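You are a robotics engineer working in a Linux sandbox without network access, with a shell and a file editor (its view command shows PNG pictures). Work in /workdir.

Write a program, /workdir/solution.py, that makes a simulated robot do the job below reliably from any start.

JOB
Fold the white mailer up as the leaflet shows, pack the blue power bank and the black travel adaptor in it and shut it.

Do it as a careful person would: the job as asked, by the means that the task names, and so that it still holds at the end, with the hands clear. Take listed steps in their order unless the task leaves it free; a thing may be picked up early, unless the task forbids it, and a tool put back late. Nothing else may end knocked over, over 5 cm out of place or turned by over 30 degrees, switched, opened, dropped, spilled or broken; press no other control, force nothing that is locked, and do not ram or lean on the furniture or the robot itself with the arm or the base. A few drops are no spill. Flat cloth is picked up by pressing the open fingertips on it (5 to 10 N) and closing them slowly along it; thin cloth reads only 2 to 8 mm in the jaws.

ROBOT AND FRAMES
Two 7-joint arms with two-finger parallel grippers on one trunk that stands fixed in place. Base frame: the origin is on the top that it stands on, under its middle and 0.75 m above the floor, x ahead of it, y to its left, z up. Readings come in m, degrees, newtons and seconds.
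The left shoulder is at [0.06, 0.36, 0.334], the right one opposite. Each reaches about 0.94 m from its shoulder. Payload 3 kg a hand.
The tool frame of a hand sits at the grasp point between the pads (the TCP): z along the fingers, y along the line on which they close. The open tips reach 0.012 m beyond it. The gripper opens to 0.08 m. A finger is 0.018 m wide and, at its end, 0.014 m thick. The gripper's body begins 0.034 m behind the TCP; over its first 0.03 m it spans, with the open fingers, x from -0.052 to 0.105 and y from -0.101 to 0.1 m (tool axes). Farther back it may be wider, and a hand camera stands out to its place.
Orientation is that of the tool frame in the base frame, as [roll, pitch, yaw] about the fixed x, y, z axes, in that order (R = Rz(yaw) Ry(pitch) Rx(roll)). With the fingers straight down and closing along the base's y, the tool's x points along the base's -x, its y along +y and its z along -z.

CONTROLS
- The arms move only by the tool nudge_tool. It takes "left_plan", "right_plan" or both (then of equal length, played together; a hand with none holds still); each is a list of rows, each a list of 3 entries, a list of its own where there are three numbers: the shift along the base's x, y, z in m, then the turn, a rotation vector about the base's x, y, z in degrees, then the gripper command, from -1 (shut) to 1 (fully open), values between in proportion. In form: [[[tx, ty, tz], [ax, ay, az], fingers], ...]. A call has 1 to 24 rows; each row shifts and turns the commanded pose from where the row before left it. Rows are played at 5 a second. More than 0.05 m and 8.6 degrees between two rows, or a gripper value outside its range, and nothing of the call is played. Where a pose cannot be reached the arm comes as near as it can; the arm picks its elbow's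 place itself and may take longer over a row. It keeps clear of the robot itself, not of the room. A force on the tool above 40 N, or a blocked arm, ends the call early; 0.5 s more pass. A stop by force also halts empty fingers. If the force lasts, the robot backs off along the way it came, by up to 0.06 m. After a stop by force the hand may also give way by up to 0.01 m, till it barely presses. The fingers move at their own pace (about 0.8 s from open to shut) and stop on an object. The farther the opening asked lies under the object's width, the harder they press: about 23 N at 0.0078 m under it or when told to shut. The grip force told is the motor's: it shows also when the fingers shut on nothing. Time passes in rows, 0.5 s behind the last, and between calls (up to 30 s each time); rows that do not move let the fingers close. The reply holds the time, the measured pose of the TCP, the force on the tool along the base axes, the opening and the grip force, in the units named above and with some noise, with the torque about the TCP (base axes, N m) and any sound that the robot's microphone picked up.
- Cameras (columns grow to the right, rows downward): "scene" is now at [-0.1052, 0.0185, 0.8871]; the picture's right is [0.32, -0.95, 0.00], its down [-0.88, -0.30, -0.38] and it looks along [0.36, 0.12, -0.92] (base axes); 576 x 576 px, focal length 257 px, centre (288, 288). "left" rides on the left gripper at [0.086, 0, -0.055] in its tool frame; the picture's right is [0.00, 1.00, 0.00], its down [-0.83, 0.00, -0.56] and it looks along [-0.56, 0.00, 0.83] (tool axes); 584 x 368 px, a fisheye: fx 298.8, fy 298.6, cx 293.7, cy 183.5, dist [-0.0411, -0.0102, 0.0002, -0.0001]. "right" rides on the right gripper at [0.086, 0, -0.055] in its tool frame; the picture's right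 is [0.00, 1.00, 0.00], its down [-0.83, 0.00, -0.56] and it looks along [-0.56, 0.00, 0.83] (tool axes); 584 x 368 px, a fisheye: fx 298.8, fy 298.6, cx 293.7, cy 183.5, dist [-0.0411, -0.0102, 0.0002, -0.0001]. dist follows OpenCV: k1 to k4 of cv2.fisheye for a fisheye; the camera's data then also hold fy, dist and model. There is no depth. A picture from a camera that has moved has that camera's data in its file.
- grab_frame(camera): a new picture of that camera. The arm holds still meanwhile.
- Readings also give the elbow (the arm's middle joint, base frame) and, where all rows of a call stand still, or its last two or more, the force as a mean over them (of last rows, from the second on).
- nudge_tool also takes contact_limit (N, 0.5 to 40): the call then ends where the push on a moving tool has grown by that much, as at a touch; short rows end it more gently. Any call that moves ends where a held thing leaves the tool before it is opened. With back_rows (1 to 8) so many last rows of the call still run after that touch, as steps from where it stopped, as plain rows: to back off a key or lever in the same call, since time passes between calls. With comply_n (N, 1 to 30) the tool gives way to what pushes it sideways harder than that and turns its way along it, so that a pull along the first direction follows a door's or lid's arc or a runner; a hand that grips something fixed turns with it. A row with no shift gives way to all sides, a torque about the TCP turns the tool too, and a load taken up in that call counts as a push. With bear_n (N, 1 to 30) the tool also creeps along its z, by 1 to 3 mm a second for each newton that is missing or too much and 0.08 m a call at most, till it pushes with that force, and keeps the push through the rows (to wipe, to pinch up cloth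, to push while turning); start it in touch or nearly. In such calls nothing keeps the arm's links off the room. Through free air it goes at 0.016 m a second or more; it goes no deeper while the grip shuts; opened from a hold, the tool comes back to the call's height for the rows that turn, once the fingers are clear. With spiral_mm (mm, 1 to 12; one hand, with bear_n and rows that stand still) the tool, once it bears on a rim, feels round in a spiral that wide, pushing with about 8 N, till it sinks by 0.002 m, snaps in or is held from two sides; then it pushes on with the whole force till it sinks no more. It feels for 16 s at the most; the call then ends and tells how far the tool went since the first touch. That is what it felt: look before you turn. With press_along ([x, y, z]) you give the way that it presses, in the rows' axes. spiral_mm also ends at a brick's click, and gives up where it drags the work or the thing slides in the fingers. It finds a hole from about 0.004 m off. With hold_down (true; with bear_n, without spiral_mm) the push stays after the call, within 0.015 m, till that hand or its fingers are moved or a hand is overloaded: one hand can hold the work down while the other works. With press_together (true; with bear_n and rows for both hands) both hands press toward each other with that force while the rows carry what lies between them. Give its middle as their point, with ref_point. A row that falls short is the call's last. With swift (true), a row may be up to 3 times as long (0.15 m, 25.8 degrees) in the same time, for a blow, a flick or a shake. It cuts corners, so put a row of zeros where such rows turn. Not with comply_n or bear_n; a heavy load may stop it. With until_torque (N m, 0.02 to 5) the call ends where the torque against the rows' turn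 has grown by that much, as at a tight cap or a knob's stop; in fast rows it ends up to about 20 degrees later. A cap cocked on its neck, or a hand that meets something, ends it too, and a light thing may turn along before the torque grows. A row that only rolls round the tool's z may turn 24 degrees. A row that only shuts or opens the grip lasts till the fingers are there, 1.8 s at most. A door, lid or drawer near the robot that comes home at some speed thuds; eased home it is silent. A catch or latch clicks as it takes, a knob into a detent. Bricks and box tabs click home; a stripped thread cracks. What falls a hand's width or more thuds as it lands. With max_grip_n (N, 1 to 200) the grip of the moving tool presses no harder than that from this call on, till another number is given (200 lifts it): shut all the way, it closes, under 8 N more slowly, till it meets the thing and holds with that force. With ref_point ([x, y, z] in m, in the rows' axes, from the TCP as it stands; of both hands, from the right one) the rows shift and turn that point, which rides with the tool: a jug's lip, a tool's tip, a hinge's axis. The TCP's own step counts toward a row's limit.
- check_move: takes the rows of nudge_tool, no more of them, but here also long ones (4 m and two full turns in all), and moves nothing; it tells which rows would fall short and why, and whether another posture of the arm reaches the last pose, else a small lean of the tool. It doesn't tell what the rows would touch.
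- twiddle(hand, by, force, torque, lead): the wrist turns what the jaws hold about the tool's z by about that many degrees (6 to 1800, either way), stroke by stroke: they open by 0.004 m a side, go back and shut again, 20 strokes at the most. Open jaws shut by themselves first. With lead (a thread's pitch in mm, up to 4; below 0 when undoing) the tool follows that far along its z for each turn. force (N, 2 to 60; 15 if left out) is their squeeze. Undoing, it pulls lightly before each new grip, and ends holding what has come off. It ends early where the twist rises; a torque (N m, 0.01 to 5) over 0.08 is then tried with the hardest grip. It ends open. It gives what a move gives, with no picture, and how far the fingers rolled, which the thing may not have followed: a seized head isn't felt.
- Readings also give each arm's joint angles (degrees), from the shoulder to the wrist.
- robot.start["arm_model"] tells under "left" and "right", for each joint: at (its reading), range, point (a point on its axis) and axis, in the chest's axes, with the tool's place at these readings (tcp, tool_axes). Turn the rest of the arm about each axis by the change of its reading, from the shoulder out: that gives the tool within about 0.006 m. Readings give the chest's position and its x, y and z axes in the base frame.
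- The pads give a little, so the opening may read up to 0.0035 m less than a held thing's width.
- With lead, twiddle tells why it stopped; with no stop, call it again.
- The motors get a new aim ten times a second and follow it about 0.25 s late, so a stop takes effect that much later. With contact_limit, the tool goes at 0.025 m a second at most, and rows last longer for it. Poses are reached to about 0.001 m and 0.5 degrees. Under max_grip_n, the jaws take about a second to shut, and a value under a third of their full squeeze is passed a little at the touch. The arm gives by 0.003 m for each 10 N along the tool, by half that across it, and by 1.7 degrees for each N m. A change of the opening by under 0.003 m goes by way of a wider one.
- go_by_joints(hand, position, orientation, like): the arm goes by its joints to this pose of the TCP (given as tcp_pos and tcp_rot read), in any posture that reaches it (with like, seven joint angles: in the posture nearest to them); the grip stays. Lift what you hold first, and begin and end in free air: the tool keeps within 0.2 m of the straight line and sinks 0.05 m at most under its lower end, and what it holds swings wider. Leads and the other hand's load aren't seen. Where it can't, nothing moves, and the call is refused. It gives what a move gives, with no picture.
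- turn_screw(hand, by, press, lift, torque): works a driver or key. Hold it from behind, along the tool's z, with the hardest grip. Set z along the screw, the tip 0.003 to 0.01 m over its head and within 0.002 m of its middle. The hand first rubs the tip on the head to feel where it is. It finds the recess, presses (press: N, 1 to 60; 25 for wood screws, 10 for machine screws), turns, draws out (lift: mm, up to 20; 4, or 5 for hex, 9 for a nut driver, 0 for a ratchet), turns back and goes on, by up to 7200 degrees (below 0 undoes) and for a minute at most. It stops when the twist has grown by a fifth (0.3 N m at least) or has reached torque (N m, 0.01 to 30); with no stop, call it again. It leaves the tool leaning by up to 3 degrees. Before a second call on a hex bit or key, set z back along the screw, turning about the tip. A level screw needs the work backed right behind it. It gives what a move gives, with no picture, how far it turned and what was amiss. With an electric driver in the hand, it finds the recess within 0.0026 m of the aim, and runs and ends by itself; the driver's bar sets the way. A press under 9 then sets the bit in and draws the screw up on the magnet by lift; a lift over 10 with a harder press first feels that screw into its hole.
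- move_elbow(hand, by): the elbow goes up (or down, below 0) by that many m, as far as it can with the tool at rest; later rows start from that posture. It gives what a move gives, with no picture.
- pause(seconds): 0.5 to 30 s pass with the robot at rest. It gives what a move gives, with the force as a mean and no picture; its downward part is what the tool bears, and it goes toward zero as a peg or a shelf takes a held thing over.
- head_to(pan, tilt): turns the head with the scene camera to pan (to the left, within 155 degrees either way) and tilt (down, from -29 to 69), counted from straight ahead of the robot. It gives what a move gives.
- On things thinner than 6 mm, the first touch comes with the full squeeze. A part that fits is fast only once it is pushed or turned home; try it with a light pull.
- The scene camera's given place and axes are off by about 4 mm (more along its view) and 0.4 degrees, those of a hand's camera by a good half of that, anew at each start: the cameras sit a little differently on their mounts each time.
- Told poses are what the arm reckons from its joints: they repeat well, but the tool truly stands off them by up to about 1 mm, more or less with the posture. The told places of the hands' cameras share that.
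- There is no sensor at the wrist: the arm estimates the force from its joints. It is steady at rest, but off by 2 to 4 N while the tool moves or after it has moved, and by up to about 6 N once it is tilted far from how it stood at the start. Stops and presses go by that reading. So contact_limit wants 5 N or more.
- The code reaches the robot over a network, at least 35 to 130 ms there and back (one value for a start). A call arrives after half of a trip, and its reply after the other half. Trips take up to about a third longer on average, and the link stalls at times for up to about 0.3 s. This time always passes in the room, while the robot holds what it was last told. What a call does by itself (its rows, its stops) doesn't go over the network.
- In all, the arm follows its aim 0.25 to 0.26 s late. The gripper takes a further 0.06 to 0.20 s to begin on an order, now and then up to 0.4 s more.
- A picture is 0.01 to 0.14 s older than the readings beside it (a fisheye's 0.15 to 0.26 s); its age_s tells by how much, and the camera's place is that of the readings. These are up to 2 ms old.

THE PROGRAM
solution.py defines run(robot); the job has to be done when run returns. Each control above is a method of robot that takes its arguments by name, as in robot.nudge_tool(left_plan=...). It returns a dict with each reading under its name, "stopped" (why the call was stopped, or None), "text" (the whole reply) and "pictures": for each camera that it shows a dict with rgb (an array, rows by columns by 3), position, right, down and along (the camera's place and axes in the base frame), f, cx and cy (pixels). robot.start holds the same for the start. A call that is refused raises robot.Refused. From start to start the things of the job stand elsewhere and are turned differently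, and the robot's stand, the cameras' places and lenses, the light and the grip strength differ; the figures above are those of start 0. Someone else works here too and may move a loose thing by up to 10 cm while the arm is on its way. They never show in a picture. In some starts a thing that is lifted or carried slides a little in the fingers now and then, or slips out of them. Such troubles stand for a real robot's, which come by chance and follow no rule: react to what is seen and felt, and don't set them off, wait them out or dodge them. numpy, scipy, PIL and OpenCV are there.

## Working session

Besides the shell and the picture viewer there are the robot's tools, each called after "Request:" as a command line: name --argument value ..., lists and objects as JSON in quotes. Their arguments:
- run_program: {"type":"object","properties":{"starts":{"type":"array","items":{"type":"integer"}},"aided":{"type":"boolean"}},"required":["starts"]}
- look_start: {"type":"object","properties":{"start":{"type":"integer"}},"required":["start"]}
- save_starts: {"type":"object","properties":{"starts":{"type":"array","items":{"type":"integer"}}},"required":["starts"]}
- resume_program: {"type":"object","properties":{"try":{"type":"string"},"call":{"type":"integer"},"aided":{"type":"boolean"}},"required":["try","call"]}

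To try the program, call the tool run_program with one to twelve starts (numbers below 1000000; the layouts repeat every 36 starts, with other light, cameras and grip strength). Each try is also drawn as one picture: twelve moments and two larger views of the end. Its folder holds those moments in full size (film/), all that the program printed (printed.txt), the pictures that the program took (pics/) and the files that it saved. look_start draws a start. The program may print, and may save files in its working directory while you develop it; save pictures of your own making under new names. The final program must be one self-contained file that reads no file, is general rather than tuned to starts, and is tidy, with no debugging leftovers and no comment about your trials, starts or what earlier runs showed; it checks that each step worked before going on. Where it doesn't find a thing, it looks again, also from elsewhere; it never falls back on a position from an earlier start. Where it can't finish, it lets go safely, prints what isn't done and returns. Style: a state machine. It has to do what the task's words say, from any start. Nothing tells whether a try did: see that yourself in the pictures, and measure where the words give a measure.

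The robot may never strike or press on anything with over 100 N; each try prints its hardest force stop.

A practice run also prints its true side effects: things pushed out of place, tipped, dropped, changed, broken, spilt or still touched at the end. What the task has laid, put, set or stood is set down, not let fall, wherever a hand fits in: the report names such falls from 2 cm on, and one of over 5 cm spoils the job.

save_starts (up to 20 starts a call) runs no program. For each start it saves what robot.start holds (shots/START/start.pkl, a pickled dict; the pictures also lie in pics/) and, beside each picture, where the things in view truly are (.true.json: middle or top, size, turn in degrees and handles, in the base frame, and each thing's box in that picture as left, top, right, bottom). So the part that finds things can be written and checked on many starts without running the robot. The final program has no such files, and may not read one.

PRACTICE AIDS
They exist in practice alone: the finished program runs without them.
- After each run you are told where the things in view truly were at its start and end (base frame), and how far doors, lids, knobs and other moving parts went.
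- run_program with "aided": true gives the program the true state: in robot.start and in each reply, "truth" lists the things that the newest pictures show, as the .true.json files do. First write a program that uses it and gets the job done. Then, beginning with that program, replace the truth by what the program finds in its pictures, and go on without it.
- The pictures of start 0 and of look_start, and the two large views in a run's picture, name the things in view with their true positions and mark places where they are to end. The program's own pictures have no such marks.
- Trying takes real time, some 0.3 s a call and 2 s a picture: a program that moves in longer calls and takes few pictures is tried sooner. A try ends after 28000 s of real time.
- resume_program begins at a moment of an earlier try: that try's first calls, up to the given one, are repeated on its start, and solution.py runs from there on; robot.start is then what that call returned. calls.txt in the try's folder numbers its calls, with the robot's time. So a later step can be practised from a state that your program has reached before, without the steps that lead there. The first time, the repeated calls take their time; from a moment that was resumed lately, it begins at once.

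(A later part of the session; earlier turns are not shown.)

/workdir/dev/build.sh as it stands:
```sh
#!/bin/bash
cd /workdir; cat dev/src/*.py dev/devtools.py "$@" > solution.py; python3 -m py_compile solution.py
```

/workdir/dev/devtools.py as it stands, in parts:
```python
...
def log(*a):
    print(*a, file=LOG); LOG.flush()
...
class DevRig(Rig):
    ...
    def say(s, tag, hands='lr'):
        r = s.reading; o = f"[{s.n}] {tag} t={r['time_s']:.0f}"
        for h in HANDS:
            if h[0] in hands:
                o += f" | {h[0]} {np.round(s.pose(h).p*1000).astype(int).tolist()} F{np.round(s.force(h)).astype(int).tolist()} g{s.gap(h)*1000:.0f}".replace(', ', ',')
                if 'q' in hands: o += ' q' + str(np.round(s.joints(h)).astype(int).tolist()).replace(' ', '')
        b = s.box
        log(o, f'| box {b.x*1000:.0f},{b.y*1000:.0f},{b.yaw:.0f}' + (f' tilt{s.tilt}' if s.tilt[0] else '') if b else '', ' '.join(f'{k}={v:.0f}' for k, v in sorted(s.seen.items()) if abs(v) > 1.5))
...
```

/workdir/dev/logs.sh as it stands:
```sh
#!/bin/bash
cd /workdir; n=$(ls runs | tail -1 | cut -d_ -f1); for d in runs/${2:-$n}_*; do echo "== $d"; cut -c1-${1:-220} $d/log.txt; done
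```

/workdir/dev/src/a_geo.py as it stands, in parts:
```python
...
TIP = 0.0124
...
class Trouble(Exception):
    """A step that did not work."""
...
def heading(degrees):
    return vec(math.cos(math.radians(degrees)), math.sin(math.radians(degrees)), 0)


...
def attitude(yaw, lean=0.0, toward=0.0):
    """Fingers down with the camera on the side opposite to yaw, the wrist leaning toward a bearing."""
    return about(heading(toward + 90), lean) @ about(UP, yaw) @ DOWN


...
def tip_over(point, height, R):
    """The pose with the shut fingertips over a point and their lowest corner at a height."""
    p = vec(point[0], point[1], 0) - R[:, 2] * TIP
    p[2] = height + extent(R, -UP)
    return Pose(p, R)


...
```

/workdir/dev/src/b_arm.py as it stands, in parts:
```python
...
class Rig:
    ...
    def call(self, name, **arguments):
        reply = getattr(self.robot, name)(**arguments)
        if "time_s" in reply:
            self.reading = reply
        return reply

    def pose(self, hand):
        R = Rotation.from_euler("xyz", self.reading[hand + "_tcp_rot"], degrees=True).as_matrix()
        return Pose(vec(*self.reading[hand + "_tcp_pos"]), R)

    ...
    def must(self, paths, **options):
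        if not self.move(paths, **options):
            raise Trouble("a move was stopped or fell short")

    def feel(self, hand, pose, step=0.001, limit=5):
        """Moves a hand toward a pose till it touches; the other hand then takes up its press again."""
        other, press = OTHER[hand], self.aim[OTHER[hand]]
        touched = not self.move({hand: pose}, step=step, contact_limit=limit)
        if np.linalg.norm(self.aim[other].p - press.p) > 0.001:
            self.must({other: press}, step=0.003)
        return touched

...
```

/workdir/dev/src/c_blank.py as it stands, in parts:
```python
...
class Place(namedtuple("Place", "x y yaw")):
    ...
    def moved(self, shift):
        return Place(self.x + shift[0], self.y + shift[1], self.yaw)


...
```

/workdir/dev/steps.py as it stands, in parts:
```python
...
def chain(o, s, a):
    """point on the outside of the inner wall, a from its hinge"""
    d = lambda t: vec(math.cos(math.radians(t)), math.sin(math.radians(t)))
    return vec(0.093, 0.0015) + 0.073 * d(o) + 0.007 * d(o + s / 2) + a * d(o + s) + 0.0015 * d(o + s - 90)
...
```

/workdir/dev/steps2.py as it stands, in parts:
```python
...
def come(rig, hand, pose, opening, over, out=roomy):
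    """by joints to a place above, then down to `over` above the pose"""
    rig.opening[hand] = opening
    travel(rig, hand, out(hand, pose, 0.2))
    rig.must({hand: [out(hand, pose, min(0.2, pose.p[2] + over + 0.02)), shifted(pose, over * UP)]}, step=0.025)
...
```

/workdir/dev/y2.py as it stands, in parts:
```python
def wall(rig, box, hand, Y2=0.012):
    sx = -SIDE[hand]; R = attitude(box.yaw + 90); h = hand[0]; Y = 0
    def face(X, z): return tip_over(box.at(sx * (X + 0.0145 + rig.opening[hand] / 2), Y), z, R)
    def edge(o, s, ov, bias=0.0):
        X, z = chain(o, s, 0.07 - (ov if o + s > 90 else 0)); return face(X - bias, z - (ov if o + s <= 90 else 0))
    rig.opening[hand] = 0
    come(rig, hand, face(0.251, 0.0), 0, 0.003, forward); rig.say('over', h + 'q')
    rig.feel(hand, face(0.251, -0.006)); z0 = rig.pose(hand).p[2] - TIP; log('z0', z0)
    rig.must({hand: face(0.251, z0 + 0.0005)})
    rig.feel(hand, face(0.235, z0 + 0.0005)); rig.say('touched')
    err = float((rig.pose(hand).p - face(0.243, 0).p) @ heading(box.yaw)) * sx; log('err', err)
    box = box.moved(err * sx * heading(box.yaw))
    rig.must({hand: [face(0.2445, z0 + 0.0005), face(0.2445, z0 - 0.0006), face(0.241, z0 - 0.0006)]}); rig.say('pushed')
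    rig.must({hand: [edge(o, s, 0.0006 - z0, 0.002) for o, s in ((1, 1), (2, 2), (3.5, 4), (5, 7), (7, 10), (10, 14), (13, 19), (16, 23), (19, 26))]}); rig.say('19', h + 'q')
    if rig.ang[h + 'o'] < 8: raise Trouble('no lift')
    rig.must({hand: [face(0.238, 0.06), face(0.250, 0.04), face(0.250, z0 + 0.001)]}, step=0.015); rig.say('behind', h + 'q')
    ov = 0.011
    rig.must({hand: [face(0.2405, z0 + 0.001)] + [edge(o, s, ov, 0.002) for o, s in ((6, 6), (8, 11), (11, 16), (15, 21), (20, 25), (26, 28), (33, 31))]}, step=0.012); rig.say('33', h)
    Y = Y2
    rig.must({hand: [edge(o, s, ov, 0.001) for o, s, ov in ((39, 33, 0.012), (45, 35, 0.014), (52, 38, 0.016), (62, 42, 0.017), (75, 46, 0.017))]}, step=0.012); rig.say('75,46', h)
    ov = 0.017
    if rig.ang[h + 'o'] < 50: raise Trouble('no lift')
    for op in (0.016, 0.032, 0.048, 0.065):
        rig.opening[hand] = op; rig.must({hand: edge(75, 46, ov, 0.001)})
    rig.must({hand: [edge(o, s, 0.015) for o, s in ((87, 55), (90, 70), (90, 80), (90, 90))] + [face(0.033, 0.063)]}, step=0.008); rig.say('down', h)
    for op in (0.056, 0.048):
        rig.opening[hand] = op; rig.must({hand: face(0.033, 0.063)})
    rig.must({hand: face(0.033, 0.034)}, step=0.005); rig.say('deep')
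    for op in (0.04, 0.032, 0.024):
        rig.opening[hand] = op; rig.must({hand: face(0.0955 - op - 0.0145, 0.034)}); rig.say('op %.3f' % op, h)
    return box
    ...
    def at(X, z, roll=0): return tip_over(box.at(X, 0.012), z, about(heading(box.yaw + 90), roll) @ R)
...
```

Request:
resume_program --try "042_start9" --call 230 --aided true

```text
start 9: the program ran to its end; ended at 462 s after 14 calls; force stops 0; side effects: post box left front ear is still touched; post box left back ear is still touched; picture: runs/049_start9/film.png
truly, at the start (base frame, m): white mailer middle [0.078, 0.155, 0.002], turned -91.0 degrees; blue power bank middle [0.261, 0.551, 0.011], turned 72.0 degrees; white mailer inside top [0.082, 0.155, 0.003], turned -91.0 degrees; black travel adaptor middle [0.256, -0.165, 0.013], turned 87.0 degrees; yellow long-sleeved t-shirt middle [0.565, 0.044, 0.024], its own corners (two of the hem, then the upper outer ends) [[0.627, 0.084, 0.009], [0.631, 0.043, 0.006], [0.601, -0.035, 0.008], [0.488, 0.052, 0.006]], the middle of its top edge [0.589, -0.039, 0.006], 18% lying open; red t-shirt middle [0.552, 0.34, 0.023], its own corners (two of the hem, then the upper outer ends) [[0.636, 0.308, 0.007], [0.553, 0.295, 0.026], [0.521, 0.387, 0.006], [0.629, 0.224, 0.006]], the middle of its top edge [0.461, 0.346, 0.008], 25% lying open; laundry tray middle [0.56, 0.19, 0.02], turned -90.0 degrees; white mailer tuck flap middle [0.365, 0.149, 0.002], turned to -0.0 degrees (shut 90.0, open 0.0); mailer leaflet middle [0.591, 0.748, 0.133], turned -91.0 degrees; white mailer left lid wing middle [0.275, 0.26, 0.002], turned to 0.0 degrees (shut 90.0, open 0.0); white mailer right lid wing middle [0.27, 0.041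, 0.002], turned to 0.0 degrees (shut 90.0, open 0.0); white mailer lid middle [0.272, 0.151, 0.002], turned to -0.0 degrees (shut 90.0, open 0.0); white mailer left back ear middle [0.177, 0.271, 0.002], turned to 0.0 degrees (shut 90.0, open 0.0); white mailer left inner wall middle [0.082, 0.364, 0.002], turned to 0.0 degrees (shut 90.0, open 0.0); white mailer right back ear middle [0.171, 0.035, 0.002], turned to 0.0 degrees (shut 90.0, open 0.0)
truly, at the end (base frame, m): white mailer middle [0.298, 0.073, 0.002], turned -89.0 degrees; blue power bank middle [0.261, 0.551, 0.011], turned 72.0 degrees; white mailer inside top [0.302, 0.073, 0.003], turned -89.0 degrees; white mailer left back ear middle [0.331, 0.165, 0.038], turned to 87.1 degrees (shut 90.0, open 0.0); white mailer left front ear middle [0.261, 0.163, 0.038], turned to 87.0 degrees (shut 90.0, open 0.0); white mailer left outer wall middle [0.295, 0.203, 0.002], turned to 0.2 degrees (shut 90.0, open 0.0); white mailer right back ear middle [0.335, -0.018, 0.038], turned to 88.0 degrees (shut 90.0, open 0.0); white mailer left wall top middle [0.295, 0.242, 0.002], turned to 0.7 degrees (shut 90.0, open 0.0); white mailer right front ear middle [0.264, -0.02, 0.038], turned to 86.0 degrees (shut 90.0, open 0.0); white mailer right lid wing middle [0.42, -0.013, 0.108], turned to 78.5 degrees (shut 90.0, open 0.0); white mailer back wall middle [0.361, 0.074, 0.038], turned to 87.9 degrees (shut 90.0, open 0.0); white mailer front wall middle [0.235, 0.071, 0.038], turned to 87.8 degrees (shut 90.0, open 0.0); white mailer left lid wing middle [0.417, 0.163, 0.108], turned to 77.5 degrees (shut 90.0, open 0.0); white mailer left inner wall middle [0.294, 0.282, 0.002], turned to -0.0 degrees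 (shut 90.0, open 0.0); white mailer right outer wall middle [0.3, -0.057, 0.004], turned to 3.4 degrees (shut 90.0, open 0.0); white mailer right wall top middle [0.301, -0.097, 0.006], turned to 0.9 degrees (shut 90.0, open 0.0)
truly, parts that move: white mailer tuck flap turns from 90 (shut) to 0 (open) degrees: -0 at the start, -0 to 92 on the way, 92 at the end; white mailer left lid wing turns from 90 (shut) to 0 (open) degrees: 0 at the start, 0 to 77.5 on the way, 77.5 at the end; white mailer right lid wing turns from 90 (shut) to 0 (open) degrees: 0 at the start, 0 to 78.5 on the way, 78.5 at the end; white mailer lid turns from 90 (shut) to 0 (open) degrees: -0 at the start, -81.3 to -0 on the way, -81.3 at the end; white mailer left back ear turns from 90 (shut) to 0 (open) degrees: 0 at the start, 0 to 87.1 on the way, 87.1 at the end; white mailer left inner wall turns from 90 (shut) to 0 (open) degrees: 0 at the start, 0 to 0 on the way, -0 at the end; white mailer right back ear turns from 90 (shut) to 0 (open) degrees: 0 at the start, 0 to 88 on the way, 88 at the end; white mailer left front ear turns from 90 (shut) to 0 (open) degrees: 85.9 at the start, 85.9 to 87 on the way, 87 at the end
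```

```bash
cd /workdir/dev; ./logs.sh 220 | sed 's/lbe=.. lfe=.. lw=.. //'
```

```text
== runs/049_start9
Place(x=np.float64(0.29774588387480705), y=np.float64(0.07250528879115281), yaw=-88.7778835400451)
[4] over t=443 | r [303,-193,15] F[2,-1,0] g0 q[36,17,-1,170,-1,-7,35] | box 298,72,-89 B=88 F=87 L=-81 rfe=86
   [5] nudge_tool stopped in row 5 (right hand): the force on the tool changed by as much as was asked; the commanded pose now l 
z0 0.0
   [8] nudge_tool stopped in row 10 (right hand): the force on the tool changed by as much as was asked; the commanded pose now  
[9] touched t=450 | l [298,164,74] F[-1,2,21] g4 | r [303,-185,12] F[0,-1,1] g0 | box 298,72,-89 B=88 F=88 L=-81 rfe=86
err 6.090720651487373e-05
[10] pushed t=451 | l [298,164,74] F[-1,2,20] g4 | r [303,-185,12] F[2,-5,0] g0 | box 298,72,-89 B=88 F=88 L=-81 rfe=86
[11] 19 t=454 | r [302,-160,90] F[0,-2,0] g0 q[40,-3,-1,171,-1,12,39] | box 298,72,-89 B=88 F=88 L=-81 rfe=86 ri=14 ro=18 rt=14
[12] behind t=456 | r [304,-192,14] F[2,-1,1] g0 q[35,17,0,170,1,-7,32] | box 298,72,-89 B=88 F=88 L=-81 rfe=86
[13] 33 t=459 | r [302,-131,110] F[2,-1,0] g0 | box 298,73,-89 B=88 F=88 rbe=88 rfe=86 ro=3
[14] 75,46 t=462 | r [312,-26,138] F[2,0,-1] g0 | box 298,73,-89 B=88 F=88 rbe=88 rfe=86 ro=3 rw=78
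Traceback (most recent call last):
  File "solution.py", line 755, in run
    try: experiment(robot)
         ~~~~~~~~~~^^^^^^^
  File "solution.py", line 959, in experiment
    rig.look('left'); box = wall(rig, box, 'right'); hand = 'right'; R = attitude(box.yaw + 90)
                            ~~~~^^^^^^^^^^^^^^^^^^^
  File "solution.py", line 947, in wall
    if rig.ang[h + 'o'] < 50: raise Trouble('no lift')
                              ^^^^^^^^^^^^^^^^^^^^^^^^
<run_path>.Trouble: no lift
```

```bash
cd /workdir/dev; python3 - <<'EOF'
s=open('y2.py').read()
a=s.index("    rig.opening[hand] = 0\n    come("); b=s.index("    for op in (0.016, 0.032")
s=s[:a]+'''    rig.opening[hand] = 0
    def side(X, z): return tip_over(box.at(sx * (X + 0.009), 0), z, attitude(box.yaw + 90 + 90 * sx))
    def sedge(o, s, ov, bias):
        X, z = chain(o, s, 0.07); return side(X - bias, z - ov)
    come(rig, hand, side(0.251, 0.0), 0, 0.003, forward); rig.say('over', h + 'q')
    rig.feel(hand, side(0.251, -0.006)); z0 = rig.pose(hand).p[2] - TIP; log('z0', z0)
    rig.must({hand: side(0.251, z0 + 0.0005)})
    rig.feel(hand, side(0.235, z0 + 0.0005)); rig.say('touched')
    err = float((rig.pose(hand).p - side(0.243, 0).p) @ heading(box.yaw)) * sx; log('err', err)
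    box = box.moved(err * sx * heading(box.yaw))
    rig.must({hand: [side(0.2445, z0 + 0.0005), side(0.2445, z0 - 0.0006), side(0.241, z0 - 0.0006)]}); rig.say('pushed')
    rig.must({hand: [sedge(o, s, 0.0006 - z0, 0.002) for o, s in ((1, 1), (2, 2), (3.5, 4), (5, 7), (7, 10), (10, 14), (13, 19), (16, 23), (19, 26))]}); rig.say('19', h + 'q')
    for o, s in ((25, 29), (31, 32), (38, 35), (45, 38), (50, 42)):
        rig.must({hand: sedge(o, s, 0.0006 - z0, 0.002)}, step=0.01); rig.say('%d' % o, h)
    rig.call('pause', seconds=2); rig.say('held', h)
    Y = Y2
    rig.must({hand: [side(0.19, 0.12), side(0.225, 0.10), face(0.245, 0.08), face(0.25, 0.06)]}, step=0.015); rig.say('rest', h + 'q')
    if rig.ang[h + 'o'] < 8: raise Trouble('no lift')
    o0, s0 = rig.ang[h + 'o'], rig.ang[h + 't'] + rig.ang[h + 'i']; ov = 0.015
    rig.must({hand: edge(o0, s0, ov, -0.008)}, step=0.012); rig.say('behind', h + 'q')
    rig.must({hand: [edge(o0, s0, ov, 0.001)] + [edge(o, s, ov, 0.001) for o, s in ((o0 + 2, s0 + 8), (28, 22), (33, 25), (38, 29), (45, 33), (52, 37), (62, 41), (75, 46))]}, step=0.012); rig.say('75,46', h)
    if rig.ang[h + 'o'] < 50: raise Trouble('no lift')
'''+s[b:]
open('y2.py','w').write(s)
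EOF
./build.sh dev/steps.py dev/steps2.py dev/y2.py
```

```text
(no output)
```

Request:
resume_program --try "042_start9" --call 230 --aided true

```text
start 9: the program ran to its end; ended at 489 s after 32 calls; force stops 1, the hardest at 40 N; side effects: post box left back ear is still touched; post box right side is still touched; post box right inner is still touched; picture: runs/050_start9/film.png
truly, at the start (base frame, m): white mailer middle [0.078, 0.155, 0.002], turned -91.0 degrees; blue power bank middle [0.261, 0.551, 0.011], turned 72.0 degrees; white mailer inside top [0.082, 0.155, 0.003], turned -91.0 degrees; black travel adaptor middle [0.256, -0.165, 0.013], turned 87.0 degrees; yellow long-sleeved t-shirt middle [0.565, 0.044, 0.024], its own corners (two of the hem, then the upper outer ends) [[0.627, 0.084, 0.009], [0.631, 0.043, 0.006], [0.601, -0.035, 0.008], [0.488, 0.052, 0.006]], the middle of its top edge [0.589, -0.039, 0.006], 18% lying open; red t-shirt middle [0.552, 0.34, 0.023], its own corners (two of the hem, then the upper outer ends) [[0.636, 0.308, 0.007], [0.553, 0.295, 0.026], [0.521, 0.387, 0.006], [0.629, 0.224, 0.006]], the middle of its top edge [0.461, 0.346, 0.008], 25% lying open; laundry tray middle [0.56, 0.19, 0.02], turned -90.0 degrees; white mailer tuck flap middle [0.365, 0.149, 0.002], turned to -0.0 degrees (shut 90.0, open 0.0); mailer leaflet middle [0.591, 0.748, 0.133], turned -91.0 degrees; white mailer left lid wing middle [0.275, 0.26, 0.002], turned to 0.0 degrees (shut 90.0, open 0.0); white mailer right lid wing middle [0.27, 0.041, 0.002], turned to 0.0 degrees (shut 90.0, open 0.0); white mailer lid middle [0.272, 0.151, 0.002], turned to -0.0 degrees (shut 90.0, open 0.0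); white mailer left back ear middle [0.177, 0.271, 0.002], turned to 0.0 degrees (shut 90.0, open 0.0); white mailer left inner wall middle [0.082, 0.364, 0.002], turned to 0.0 degrees (shut 90.0, open 0.0); white mailer right back ear middle [0.171, 0.035, 0.002], turned to 0.0 degrees (shut 90.0, open 0.0)
truly, at the end (base frame, m): white mailer middle [0.3, 0.077, 0.002], turned -89.0 degrees; blue power bank middle [0.261, 0.551, 0.011], turned 72.0 degrees; white mailer inside top [0.304, 0.077, 0.003], turned -89.0 degrees; white mailer right inner wall middle [0.301, -0.01, 0.041], turned to 111.7 degrees (shut 90.0, open 0.0); white mailer right outer wall middle [0.301, -0.016, 0.038], turned to 90.0 degrees (shut 90.0, open 0.0); white mailer right back ear middle [0.337, -0.012, 0.038], turned to 89.6 degrees (shut 90.0, open 0.0); white mailer right wall top middle [0.301, -0.013, 0.076], turned to 68.3 degrees (shut 90.0, open 0.0); white mailer right front ear middle [0.265, -0.014, 0.039], turned to 89.6 degrees (shut 90.0, open 0.0); white mailer left front ear middle [0.261, 0.169, 0.039], turned to 84.3 degrees (shut 90.0, open 0.0); white mailer left back ear middle [0.334, 0.17, 0.038], turned to 85.8 degrees (shut 90.0, open 0.0); white mailer left outer wall middle [0.297, 0.207, 0.002], turned to 0.4 degrees (shut 90.0, open 0.0); white mailer back wall middle [0.363, 0.078, 0.038], turned to 86.4 degrees (shut 90.0, open 0.0); white mailer left wall top middle [0.296, 0.247, 0.002], turned to 0.3 degrees (shut 90.0, open 0.0); white mailer front wall middle [0.235, 0.076, 0.038], turned to 85.2 degrees (shut 90.0, open 0.0); white mailer left lid wing middle [0.422, 0.167, 0.105], turned to 77.5 degrees (shut 90.0, open 0.0); white mailer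 left inner wall middle [0.296, 0.286, 0.002], turned to -0.2 degrees (shut 90.0, open 0.0)
truly, parts that move: white mailer tuck flap turns from 90 (shut) to 0 (open) degrees: -0 at the start, -0 to 92 on the way, 92 at the end; white mailer left lid wing turns from 90 (shut) to 0 (open) degrees: 0 at the start, 0 to 77.6 on the way, 77.5 at the end; white mailer right lid wing turns from 90 (shut) to 0 (open) degrees: 0 at the start, 0 to 78.5 on the way, 78.5 at the end; white mailer lid turns from 90 (shut) to 0 (open) degrees: -0 at the start, -81.3 to -0 on the way, -81.3 at the end; white mailer left back ear turns from 90 (shut) to 0 (open) degrees: 0 at the start, 0 to 87 on the way, 85.8 at the end; white mailer left inner wall turns from 90 (shut) to 0 (open) degrees: 0 at the start, -0.2 to 0 on the way, -0.2 at the end; white mailer right back ear turns from 90 (shut) to 0 (open) degrees: 0 at the start, 0 to 90 on the way, 89.6 at the end; white mailer left front ear turns from 90 (shut) to 0 (open) degrees: 85.9 at the start, 84.3 to 87.2 on the way, 84.3 at the end
```

```bash
cd /workdir/dev; ./logs.sh 220 | sed 's/lbe=.. lfe=.. lw=.. //'
```

```text
== runs/050_start9
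Place(x=np.float64(0.29774588387480705), y=np.float64(0.07250528879115281), yaw=-88.7778835400451)
[4] over t=443 | r [303,-187,16] F[3,0,0] g0 q[36,17,-1,170,-1,-6,-55] | box 298,72,-89 B=88 F=87 L=-81 rfe=86
   [5] nudge_tool stopped in row 5 (right hand): the force on the tool changed by as much as was asked; the commanded pose now l 
z0 0.0
   [8] nudge_tool stopped in row 9 (right hand): the force on the tool changed by as much as was asked; the commanded pose now l 
[9] touched t=450 | l [298,164,74] F[-1,0,20] g4 | r [304,-181,12] F[0,-1,1] g0 | box 298,72,-89 B=88 F=88 L=-81 rfe=86
err 0.0012810808533657975
[10] pushed t=452 | l [298,164,74] F[-1,1,21] g4 | r [302,-180,12] F[2,-5,1] g0 | box 298,72,-89 B=88 F=88 L=-81 rfe=86
[11] 19 t=454 | r [302,-155,90] F[0,-2,0] g0 q[37,-3,3,170,1,12,-52] | box 298,73,-89 B=88 F=88 rbe=88 rfe=86 ri=13 ro=18 rt=14
[12] 25 t=455 | r [302,-143,105] F[1,-2,0] g0 | box 298,73,-89 B=88 F=88 rbe=88 rfe=86 ri=14 ro=25 rt=15
[13] 31 t=456 | r [302,-130,119] F[0,-2,0] g0 | box 298,73,-89 B=88 F=88 rbe=88 rfe=86 ri=13 ro=34 rt=15
[14] 38 t=457 | r [302,-112,132] F[2,-2,1] g0 | box 298,73,-89 B=88 F=88 rbe=88 rfe=86 ri=13 ro=41 rt=16
[15] 45 t=458 | r [301,-94,142] F[1,-2,0] g0 | box 298,73,-89 B=88 F=88 rbe=88 rfe=86 ri=10 ro=53 rt=14
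[16] 50 t=459 | r [301,-78,147] F[2,-2,2] g0 | box 298,73,-89 B=88 F=88 rbe=88 rfe=86 ri=11 ro=59 rt=15
[17] held t=462 | r [301,-78,147] F[2,-2,2] g0 | box 298,73,-89 B=88 F=88 rbe=88 rfe=86 ri=11 ro=59 rt=15
[18] rest t=466 | r [314,-194,73] F[1,0,0] g0 q[18,0,15,172,-1,8,32] | box 298,73,-89 B=88 F=88 L=-81 rbe=88 ro=26 rt=3
[19] behind t=467 | r [315,-178,68] F[1,0,-1] g0 q[19,3,15,170,-6,7,39] | box 298,73,-89 B=88 F=88 L=-81 rbe=88 ro=26 rt=3
[20] 75,46 t=472 | r [312,-26,140] F[1,-1,0] g0 | box 298,73,-89 B=88 F=88 rbe=89 rfe=89 ri=6 ro=88 rt=10 rw=78
[25] down t=480 | r [311,-9,77] F[3,0,3] g65 | box 298,73,-89 B=88 F=88 rbe=90 rfe=90 ri=11 ro=90 rt=95 rw=78
[28] deep t=485 | l [298,164,74] F[-1,2,21] g4 | r [311,0,48] F[1,2,3] g48 | box 298,73,-89 B=88 F=88 rbe=90 rfe=90 ri=36 ro=90 rt=100 rw=78
[29] op 0.040 t=486 | r [311,-4,48] F[3,3,1] g40 | box 298,73,-89 B=88 F=88 rbe=90 rfe=90 ri=43 ro=90 rt=100 rw=78
[30] op 0.032 t=487 | r [311,-8,47] F[1,3,0] g33 | box 298,73,-89 B=88 F=88 rbe=90 rfe=90 ri=52 ro=90 rt=100 rw=78
[31] op 0.024 t=488 | r [311,-12,47] F[0,3,-1] g25 | box 299,72,-89 B=88 F=88 rbe=90 rfe=90 ri=62 ro=90 rt=99 rw=78
   [32] nudge_tool stopped in row 2 (left hand): the force on the tool passed its limit at 40 N (the readings are from after the  
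Traceback (most recent call last):
  File "solution.py", line 755, in run
    try: experiment(robot)
         ~~~~~~~~~~^^^^^^^
  File "solution.py", line 984, in experiment
    attempt()
    ~~~~~~~^^
  File "solution.py", line 969, in attempt
    rig.opening[hand] = 0; rig.must({hand: at(0.088, 0.034)}, wait=4, max_grip_n=200)
                           ~~~~~~~~^^^^^^^^^^^^^^^^^^^^^^^^^^^^^^^^^^^^^^^^^^^^^^^^^^
  File "solution.py", line 243, in must
    raise Trouble("a move was stopped or fell short")
<run_path>.Trouble: a move was stopped or fell short
```

```bash
cd /workdir && ls && ls dev dev/src && wc -l dev/*.py dev/src/*.py && cat dev/y2.py && cat build.sh logs.sh
```

```text
__pycache__
dev
pics
runs
shots
solution.py
start0
tmp
dev:
build.sh
cam.py
devtools.py
e1.py
e10.py
e11.py
e2.py
e3.py
e4.py
e5.py
e6.py
e7.py
e8.py
e9.py
fitcol.py
fold.py
kin.py
last.sh
lib.py
logs.sh
mk.sh
off.py
push.py
src
steps.py
steps2.py
titems.py
tpush.py
x1.py
x2.py
x3.py
x4.py
x5.py
x6.py
x7.py
x8.py
x9.py
y1.py
y2.py
y3.py

dev/src:
a_geo.py
b_arm.py
c_blank.py
f_items.py
g_slide.py
h_fold.py
    13 dev/cam.py
    95 dev/devtools.py
    17 dev/e1.py
    25 dev/e10.py
    14 dev/e11.py
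    15 dev/e2.py
    24 dev/e3.py
    36 dev/e4.py
    32 dev/e5.py
    25 dev/e6.py
    25 dev/e7.py
    30 dev/e8.py
    16 dev/e9.py
    26 dev/fitcol.py
    37 dev/fold.py
    30 dev/kin.py
    70 dev/lib.py
    10 dev/off.py
    79 dev/push.py
   106 dev/steps.py
    48 dev/steps2.py
    32 dev/titems.py
    22 dev/tpush.py
    14 dev/x1.py
    49 dev/x2.py
    13 dev/x3.py
    25 dev/x4.py
    56 dev/x5.py
    18 dev/x6.py
    10 dev/x7.py
    10 dev/x8.py
    15 dev/x9.py
    62 dev/y1.py
    60 dev/y2.py
    13 dev/y3.py
    70 dev/src/a_geo.py
   234 dev/src/b_arm.py
   161 dev/src/c_blank.py
   115 dev/src/f_items.py
    78 dev/src/g_slide.py
    18 dev/src/h_fold.py
  1848 total
def wall(rig, box, hand, Y2=0.012):
    sx = -SIDE[hand]; R = attitude(box.yaw + 90); h = hand[0]; Y = 0
    def face(X, z): return tip_over(box.at(sx * (X + 0.0145 + rig.opening[hand] / 2), Y), z, R)
    def edge(o, s, ov, bias=0.0):
        X, z = chain(o, s, 0.07 - (ov if o + s > 90 else 0)); return face(X - bias, z - (ov if o + s <= 90 else 0))
    rig.opening[hand] = 0
    def side(X, z): return tip_over(box.at(sx * (X + 0.009), 0), z, attitude(box.yaw + 90 + 90 * sx))
    def sedge(o, s, ov, bias):
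        X, z = chain(o, s, 0.07); return side(X - bias, z - ov)
    come(rig, hand, side(0.251, 0.0), 0, 0.003, forward); rig.say('over', h + 'q')
    rig.feel(hand, side(0.251, -0.006)); z0 = rig.pose(hand).p[2] - TIP; log('z0', z0)
    rig.must({hand: side(0.251, z0 + 0.0005)})
    rig.feel(hand, side(0.235, z0 + 0.0005)); rig.say('touched')
    err = float((rig.pose(hand).p - side(0.243, 0).p) @ heading(box.yaw)) * sx; log('err', err)
    box = box.moved(err * sx * heading(box.yaw))
    rig.must({hand: [side(0.2445, z0 + 0.0005), side(0.2445, z0 - 0.0006), side(0.241, z0 - 0.0006)]}); rig.say('pushed')
    rig.must({hand: [sedge(o, s, 0.0006 - z0, 0.002) for o, s in ((1, 1), (2, 2), (3.5, 4), (5, 7), (7, 10), (10, 14), (13, 19), (16, 23), (19, 26))]}); rig.say('19', h + 'q')
    for o, s in ((25, 29), (31, 32), (38, 35), (45, 38), (50, 42)):
        rig.must({hand: sedge(o, s, 0.0006 - z0, 0.002)}, step=0.01); rig.say('%d' % o, h)
    rig.call('pause', seconds=2); rig.say('held', h)
    Y = Y2
    rig.must({hand: [side(0.19, 0.12), side(0.225, 0.10), face(0.245, 0.08), face(0.25, 0.06)]}, step=0.015); rig.say('rest', h + 'q')
    if rig.ang[h + 'o'] < 8: raise Trouble('no lift')
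    o0, s0 = rig.ang[h + 'o'], rig.ang[h + 't'] + rig.ang[h + 'i']; ov = 0.015
    rig.must({hand: edge(o0, s0, ov, -0.008)}, step=0.012); rig.say('behind', h + 'q')
    rig.must({hand: [edge(o0, s0, ov, 0.001)] + [edge(o, s, ov, 0.001) for o, s in ((o0 + 2, s0 + 8), (28, 22), (33, 25), (38, 29), (45, 33), (52, 37), (62, 41), (75, 46))]}, step=0.012); rig.say('75,46', h)
    if rig.ang[h + 'o'] < 50: raise Trouble('no lift')
    for op in (0.016, 0.032, 0.048, 0.065):
        rig.opening[hand] = op; rig.must({hand: edge(75, 46, ov, 0.001)})
    rig.must({hand: [edge(o, s, 0.015) for o, s in ((87, 55), (90, 70), (90, 80), (90, 90))] + [face(0.033, 0.063)]}, step=0.008); rig.say('down', h)
    for op in (0.056, 0.048):
        rig.opening[hand] = op; rig.must({hand: face(0.033, 0.063)})
    rig.must({hand: face(0.033, 0.034)}, step=0.005); rig.say('deep')
    for op in (0.04, 0.032, 0.024):
        rig.opening[hand] = op; rig.must({hand: face(0.0955 - op - 0.0145, 0.034)}); rig.say('op %.3f' % op, h)
    return box
def experiment(robot):
    rig = DevRig(robot); rig.opening['left'] = 0.006; rig.aim['left'] = shifted(rig.aim['left'], -0.005 * UP); rig.look(); box = fine_box(rig); log(box)
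    rig.look('left'); box = wall(rig, box, 'right'); hand = 'right'; R = attitude(box.yaw + 90)
    def at(X, z, roll=0): return tip_over(box.at(X, 0.012), z, about(heading(box.yaw + 90), roll) @ R)
    def st(tag):
        rig.say(tag + ' grip%.0f' % rig.reading['right_grip_force'], 'r'); return rig.gap(hand) < 0.0115
    def attempt():
        rig.opening[hand] = 0; rig.must({hand: at(0.088, 0.034)}, wait=4, max_grip_n=200)
        if st('A'): return
        rig.opening[hand] = 0.022; rig.must({hand: at(0.0845, 0.032)}, wait=2); st('B open')
        rig.opening[hand] = 0; rig.must({hand: at(0.088, 0.032)}, wait=4)
        if st('B'): return
        rig.must({hand: at(0.088, 0.036)}, step=0.001, wait=2)
        if st('C up'): return
        rig.must({hand: at(0.088, 0.030)}, step=0.001, wait=2)
        if st('C down'): return
        rig.must({hand: at(0.092, 0.032)}, step=0.001, wait=2)
        if st('D out'): return
        rig.must({hand: at(0.088, 0.033, 6)}, step=0.001, wait=2)
        if st('E roll'): return
        rig.must({hand: at(0.088, 0.033, -6)}, step=0.001, wait=2)
        if st('E roll back'): return
    attempt()
    rig.look(hand); rig.grip(hand, 0.03); rig.call('pause', seconds=1); st('opened'); rig.look(hand)cat: build.sh: No such file or directory
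cat: logs.sh: No such file or directory
```

```bash
cd /workdir && cat dev/src/a_geo.py dev/src/b_arm.py
```

```text
import math
from collections import namedtuple

import cv2
import numpy as np
from scipy.spatial.transform import Rotation

# ---------------------------------------------------------------------------- geometry

Pose = namedtuple("Pose", "p R")
HANDS = ("left", "right")
SIDE = {"left": 1, "right": -1}
OTHER = {"left": "right", "right": "left"}
UP = np.array([0.0, 0.0, 1.0])
DOWN = np.diag([-1.0, 1.0, -1.0])
TIP = 0.0124
TIP_CORNERS = np.array([(x, y, TIP) for x in (-0.009, 0.009) for y in (-0.0145, 0.0145)])


class Trouble(Exception):
    """A step that did not work."""


def vec(*values):
    return np.array(values, float)


def heading(degrees):
    return vec(math.cos(math.radians(degrees)), math.sin(math.radians(degrees)), 0)


def bearing(v):
    return math.degrees(math.atan2(v[1], v[0]))


def wrap(degrees, middle=0.0):
    return (degrees - middle + 180) % 360 - 180 + middle


def about(axis, degrees):
    return Rotation.from_rotvec(np.asarray(axis) * degrees, degrees=True).as_matrix()


def turned(v, degrees):
    """Plane vectors turned about the origin; broadcasts."""
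    c, s = np.cos(np.radians(degrees)), np.sin(np.radians(degrees))
    return np.stack([c * v[..., 0] - s * v[..., 1], s * v[..., 0] + c * v[..., 1]], -1)


def attitude(yaw, lean=0.0, toward=0.0):
    """Fingers down with the camera on the side opposite to yaw, the wrist leaning toward a bearing."""
    return about(heading(toward + 90), lean) @ about(UP, yaw) @ DOWN


def extent(R, direction):
    """How far the shut fingertips stand out from the TCP along a direction."""
    return float((TIP_CORNERS @ R.T @ direction).max())


def tip_over(point, height, R):
    """The pose with the shut fingertips over a point and their lowest corner at a height."""
    p = vec(point[0], point[1], 0) - R[:, 2] * TIP
    p[2] = height + extent(R, -UP)
    return Pose(p, R)


def shifted(pose, shift):
    return Pose(pose.p + shift, pose.R)


# ---------------------------------------------------------------------------- model of the arms

FOOT = {"left": vec(0.06, 0.36, 0), "right": vec(0.06, -0.36, 0)}
JOINT_LOW = vec(-164, -99, -164, 6, -164, -33, -209)
JOINT_HIGH = vec(164, 99, 164, 174, 164, 179, 119)
LINKS = ((0, 0.333, 0), (0, 0, -90), (0, 0.316, 90), (0.0825, 0, 90), (-0.0825, 0.384, -90), (0, 0, 90),
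         (0.088, 0, 90))
# Capsules (link, end, end, radius); link 7 is the tool frame.
CAPSULES = ((0, (0, 0, -0.27), (0, 0, -0.2), 0.075), (0, (0, 0, -0.15), (0, 0, 0), 0.06),
            (0, (0, -0.07, 0), (0, 0.07, 0), 0.06), (2, (0, 0, -0.22), (0, 0, -0.07), 0.06),
            (2, (0.0825, -0.06, 0), (0.0825, 0.06, 0), 0.055), (4, (0, 0, -0.32), (0, 0, -0.2), 0.055),
            (4, (0, -0.04, -0.2), (0, -0.085, -0.05), 0.04), (4, (0, 0, 0), (0, -0.08, 0), 0.05),
            (5, (0.088, -0.01, 0), (0.088, 0.04, 0), 0.046), (6, (0, 0, 0.06), (0, 0, 0.09), 0.045),
            (7, (0, -0.075, -0.068), (0, 0.075, -0.068), 0.034), (7, (0.04, 0, -0.09), (0.088, 0, -0.062), 0.022))
BALLS_EACH = 5
WRIST_BALLS = slice(6 * BALLS_EACH, None)
POST = np.array([(0, 0, 0.02, 0.05)] + [(x, 0, 0.085, 0.032) for x in (-0.08, -0.04, 0, 0.025, 0.048)]
                + [(-0.16 * (z - 0.1), 0, z, 0.022) for z in np.arange(0.12, 0.85, 0.03)])


def link_frames(hand, q):
    m = -SIDE[hand]
    angles = np.radians([m * q[0], q[1], m * q[2], -q[3], m * q[4], 180 - q[5], m * q[6] + 180])
    frame, frames = np.eye(4), []
    frame[:3, 3] = FOOT[hand] + 0.001 * UP
    for (a, d, twist), angle in zip(LINKS, angles):
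        ct, st = math.cos(math.radians(twist)), math.sin(math.radians(twist))
        c, s = math.cos(angle), math.sin(angle)
        frame = frame @ np.array([[c, -s, 0, a], [s * ct, c * ct, -st, -st * d], [s * st, c * st, ct, ct * d],
                                  [0, 0, 0, 1]])
        frames.append(frame)
    tool = frame.copy()
    tool[:3, 3] += 0.2072 * frame[:3, 2]
    return frames + [tool]


def polar(hand, pose):
    """A pose as seen from the arm's foot: bearing, radius, height, twist of the hand and its lean."""
    offset = pose.p - FOOT[hand]
    azimuth = bearing(offset)
    R = about(UP, -azimuth) @ pose.R
    axis = np.cross(UP, -R[:, 2])
    lean = axis * math.degrees(math.acos(np.clip(-R[2, 2], -1, 1))) / max(np.linalg.norm(axis), 1e-9)
    level = about(lean, -1) @ R
    twist = wrap(bearing(-level[:, 0]), -45 * SIDE[hand])
    return vec(azimuth, math.hypot(*offset[:2]), pose.p[2], twist, lean[0], lean[1])


def from_polar(hand, values):
    azimuth, radius, height, twist, lean_x, lean_y = values
    R = about(UP, azimuth) @ about(vec(lean_x, lean_y, 0), 1) @ about(UP, twist) @ DOWN
    return Pose(FOOT[hand] + radius * heading(azimuth) + height * UP, R)


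def posture(hand, pose):
    """Joint angles with the elbow up that reach a pose, or None."""
    m = -SIDE[hand]
    azimuth, _, _, twist, _, _ = polar(hand, pose)
    q = vec(m * azimuth, 15, 0, 145, 0, 20, np.clip(-m * twist, -205, 115))
    for i in range(40):
        frames = link_frames(hand, q)
        tool = frames[7]
        error = np.r_[pose.p - tool[:3, 3], 0.3 * Rotation.from_matrix(pose.R @ tool[:3, :3].T).as_rotvec()]
        if i > 8 and np.linalg.norm(error) < 1e-4:
            return q
        axes = np.array([f[:3, 2] for f in frames[:7]]) * vec(m, 1, m, -1, m, -1, m)[:, None]
        arms = tool[:3, 3] - np.array([f[:3, 3] for f in frames[:7]])
        jacobian = np.vstack([np.cross(axes, arms).T, 0.3 * axes.T])
        inverse = jacobian.T @ np.linalg.inv(jacobian @ jacobian.T + 1e-5 * np.eye(6))
        change = np.degrees(inverse @ error)
        if i < 8:
            change -= 0.6 * (np.eye(7) - inverse @ jacobian) @ (q * vec(0, 0, 1, 0, 1, 0, 0))
        q = np.clip(q + change * min(1, 20 / max(np.abs(change).max(), 1e-9)), JOINT_LOW, JOINT_HIGH)
    return None


def balls(hand, q):
    """The arm as balls: rows of x, y, z, radius."""
    frames, rows = link_frames(hand, q), []
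    for link, a, b, radius in CAPSULES:
        points = np.linspace(a, b, BALLS_EACH) @ frames[link][:3, :3].T + frames[link][:3, 3]
        rows.append(np.c_[points, np.full(BALLS_EACH, radius)])
    return np.vstack(rows)


def gap_between(a, b):
    return float((np.linalg.norm(a[:, None, :3] - b[None, :, :3], axis=2) - a[:, None, 3] - b[None, :, 3]).min())


def clearance(hand, q, other_q):
    """The least room between an arm and its own foot, the post and the other arm."""
    own = balls(hand, q)
    return min(gap_between(own[WRIST_BALLS], own[:3 * BALLS_EACH]),
               gap_between(own, np.vstack([POST, balls(OTHER[hand], other_q)])))


# ---------------------------------------------------------------------------- moving the arms

OPEN = 0.08


def rest_pose(hand):
    return Pose(FOOT[hand] + vec(0.36, 0, 0.26), attitude(0))


REST_POSTURE = {hand: posture(hand, rest_pose(hand)) for hand in HANDS}


class Rig:
    """Keeps track of the commanded poses and turns paths of poses into rows."""

    def __init__(self, robot):
        self.robot = robot
        self.reading = robot.start
        self.aim = {hand: self.pose(hand) for hand in HANDS}
        self.opening = {hand: self.gap(hand) for hand in HANDS}
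        self.walls = (-1.0, 1.0)

    def call(self, name, **arguments):
        reply = getattr(self.robot, name)(**arguments)
        if "time_s" in reply:
            self.reading = reply
        return reply

    def pose(self, hand):
        R = Rotation.from_euler("xyz", self.reading[hand + "_tcp_rot"], degrees=True).as_matrix()
        return Pose(vec(*self.reading[hand + "_tcp_pos"]), R)

    def joints(self, hand):
        return vec(*self.reading[hand + "_joint angles"])

    def force(self, hand):
        return vec(*self.reading[hand + "_contact_force"])

    def gap(self, hand):
        return self.reading[hand + "_finger_gap"]

    def rows(self, paths, step):
        rows = {hand: [] for hand in paths}
        last = {hand: self.aim[hand] for hand in paths}
        for i in range(max(len(path) for path in paths.values())):
            moves = {}
            for hand, path in paths.items():
                pose = path[min(i, len(path) - 1)]
                moves[hand] = (pose.p - last[hand].p,
                               Rotation.from_matrix(pose.R @ last[hand].R.T).as_rotvec(degrees=True))
                last[hand] = pose
            count = max(1, *(math.ceil(max(np.linalg.norm(shift) / step, np.linalg.norm(turn) / 8.4) - 1e-6)
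                             for shift, turn in moves.values()))
            for hand, (shift, turn) in moves.items():
                rows[hand] += [((shift / count).tolist(), (turn / count).tolist())] * count
        return rows, last

    def move(self, paths, step=0.048, wait=0, **options):
        """Plays a pose or a list of poses for each hand named; False if it was stopped or fell short."""
        paths = {hand: [path] if isinstance(path, Pose) else path for hand, path in paths.items()}
        rows, ends = self.rows(paths, step)
        plans = {hand: [[list(shift), list(turn), float(np.clip(2 * self.opening[hand] / OPEN - 1, -1, 1))]
                        for shift, turn in rows[hand] + [([0, 0, 0], [0, 0, 0])] * wait] for hand in paths}
        count = len(next(iter(plans.values())))
        size = math.ceil(count / math.ceil(count / 24))
        for first in range(0, count, size):
            reply = self.call("nudge_tool", **{hand + "_plan": plan[first:first + size]
                                               for hand, plan in plans.items()}, **options)
            if reply["stopped"] or "out of reach" in reply["text"]:
                self.aim.update({hand: self.pose(hand) for hand in (HANDS if reply["stopped"] else paths)})
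                return False
        self.aim.update(ends)
        return True

    def must(self, paths, **options):
        if not self.move(paths, **options):
            raise Trouble("a move was stopped or fell short")

    def feel(self, hand, pose, step=0.001, limit=5):
        """Moves a hand toward a pose till it touches; the other hand then takes up its press again."""
        other, press = OTHER[hand], self.aim[OTHER[hand]]
        touched = not self.move({hand: pose}, step=step, contact_limit=limit)
        if np.linalg.norm(self.aim[other].p - press.p) > 0.001:
            self.must({other: press}, step=0.003)
        return touched

    def grip(self, hand, opening, **options):
        self.opening[hand] = opening
        self.move({hand: self.aim[hand]}, **options)

    def by(self, hand, shift, **options):
        return self.move({hand: shifted(self.aim[hand], shift)}, **options)

    def swing(self, goals):
        """Takes hands through free air, each round its own foot, and puts their elbows right."""
        ends = {hand: (polar(hand, self.aim[hand]), polar(hand, goal)) for hand, goal in goals.items()}
        for count in range(1, 60):
            paths = {hand: [from_polar(hand, values) for values in np.linspace(a, b, count + 1)[1:]]
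                     for hand, (a, b) in ends.items()}
            if len(next(iter(self.rows(paths, 0.048)[0].values()))) == count:
                break
        arrived = self.move(paths)
        for hand, goal in goals.items():
            q = posture(hand, goal)
            if q is not None and (not arrived or np.abs(q - self.joints(hand)).max() > 35):
                try:
                    reply = self.call("go_by_joints", hand=hand, position=goal.p.tolist(), like=q.tolist(),
                                      orientation=Rotation.from_matrix(goal.R).as_euler("xyz", degrees=True).tolist())
                    self.aim[hand] = self.pose(hand) if reply["stopped"] else goal
                except self.robot.Refused:
                    pass
            if np.linalg.norm(self.pose(hand).p - goal.p) > 0.01:
                raise Trouble("the %s hand did not get to its place" % hand)

    def reach(self, hand, pose, opening, slow=0.004):
        """Comes down on a pose from above, the last bit slowly."""
        self.opening[hand] = opening
        self.swing({hand: shifted(pose, 0.07 * UP)})
        self.must({hand: shifted(pose, slow * UP)}, step=0.022)
        return self.move({hand: pose}, step=0.003)

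    def rest(self, *hands):
        goals = {hand: rest_pose(hand) for hand in hands if np.linalg.norm(self.aim[hand].p - rest_pose(hand).p) > 0.02}
        if goals:
            self.swing(goals)

    def ease(self, hand, pose):
        """How far a pose keeps from the joints' ends and from the rest of the robot: 1 is ample, under 0 too little."""
        q = posture(hand, pose)
        if q is None:
            return -1.0
        joints = min((q - JOINT_LOW).min(), (JOINT_HIGH - q).min() + 2, (q[5] + 4) * 1.2, (100 - abs(q[4])) / 2)
        room = clearance(hand, q, REST_POSTURE[OTHER[hand]])
        body = balls(hand, q)
        walls = min((body[:, 1] - body[:, 3]).min() - self.walls[0], self.walls[1] - (body[:, 1] + body[:, 3]).max())
        return min(1.0, (joints - 4) / 12, (room - 0.012) / 0.03, walls / 0.02)
```

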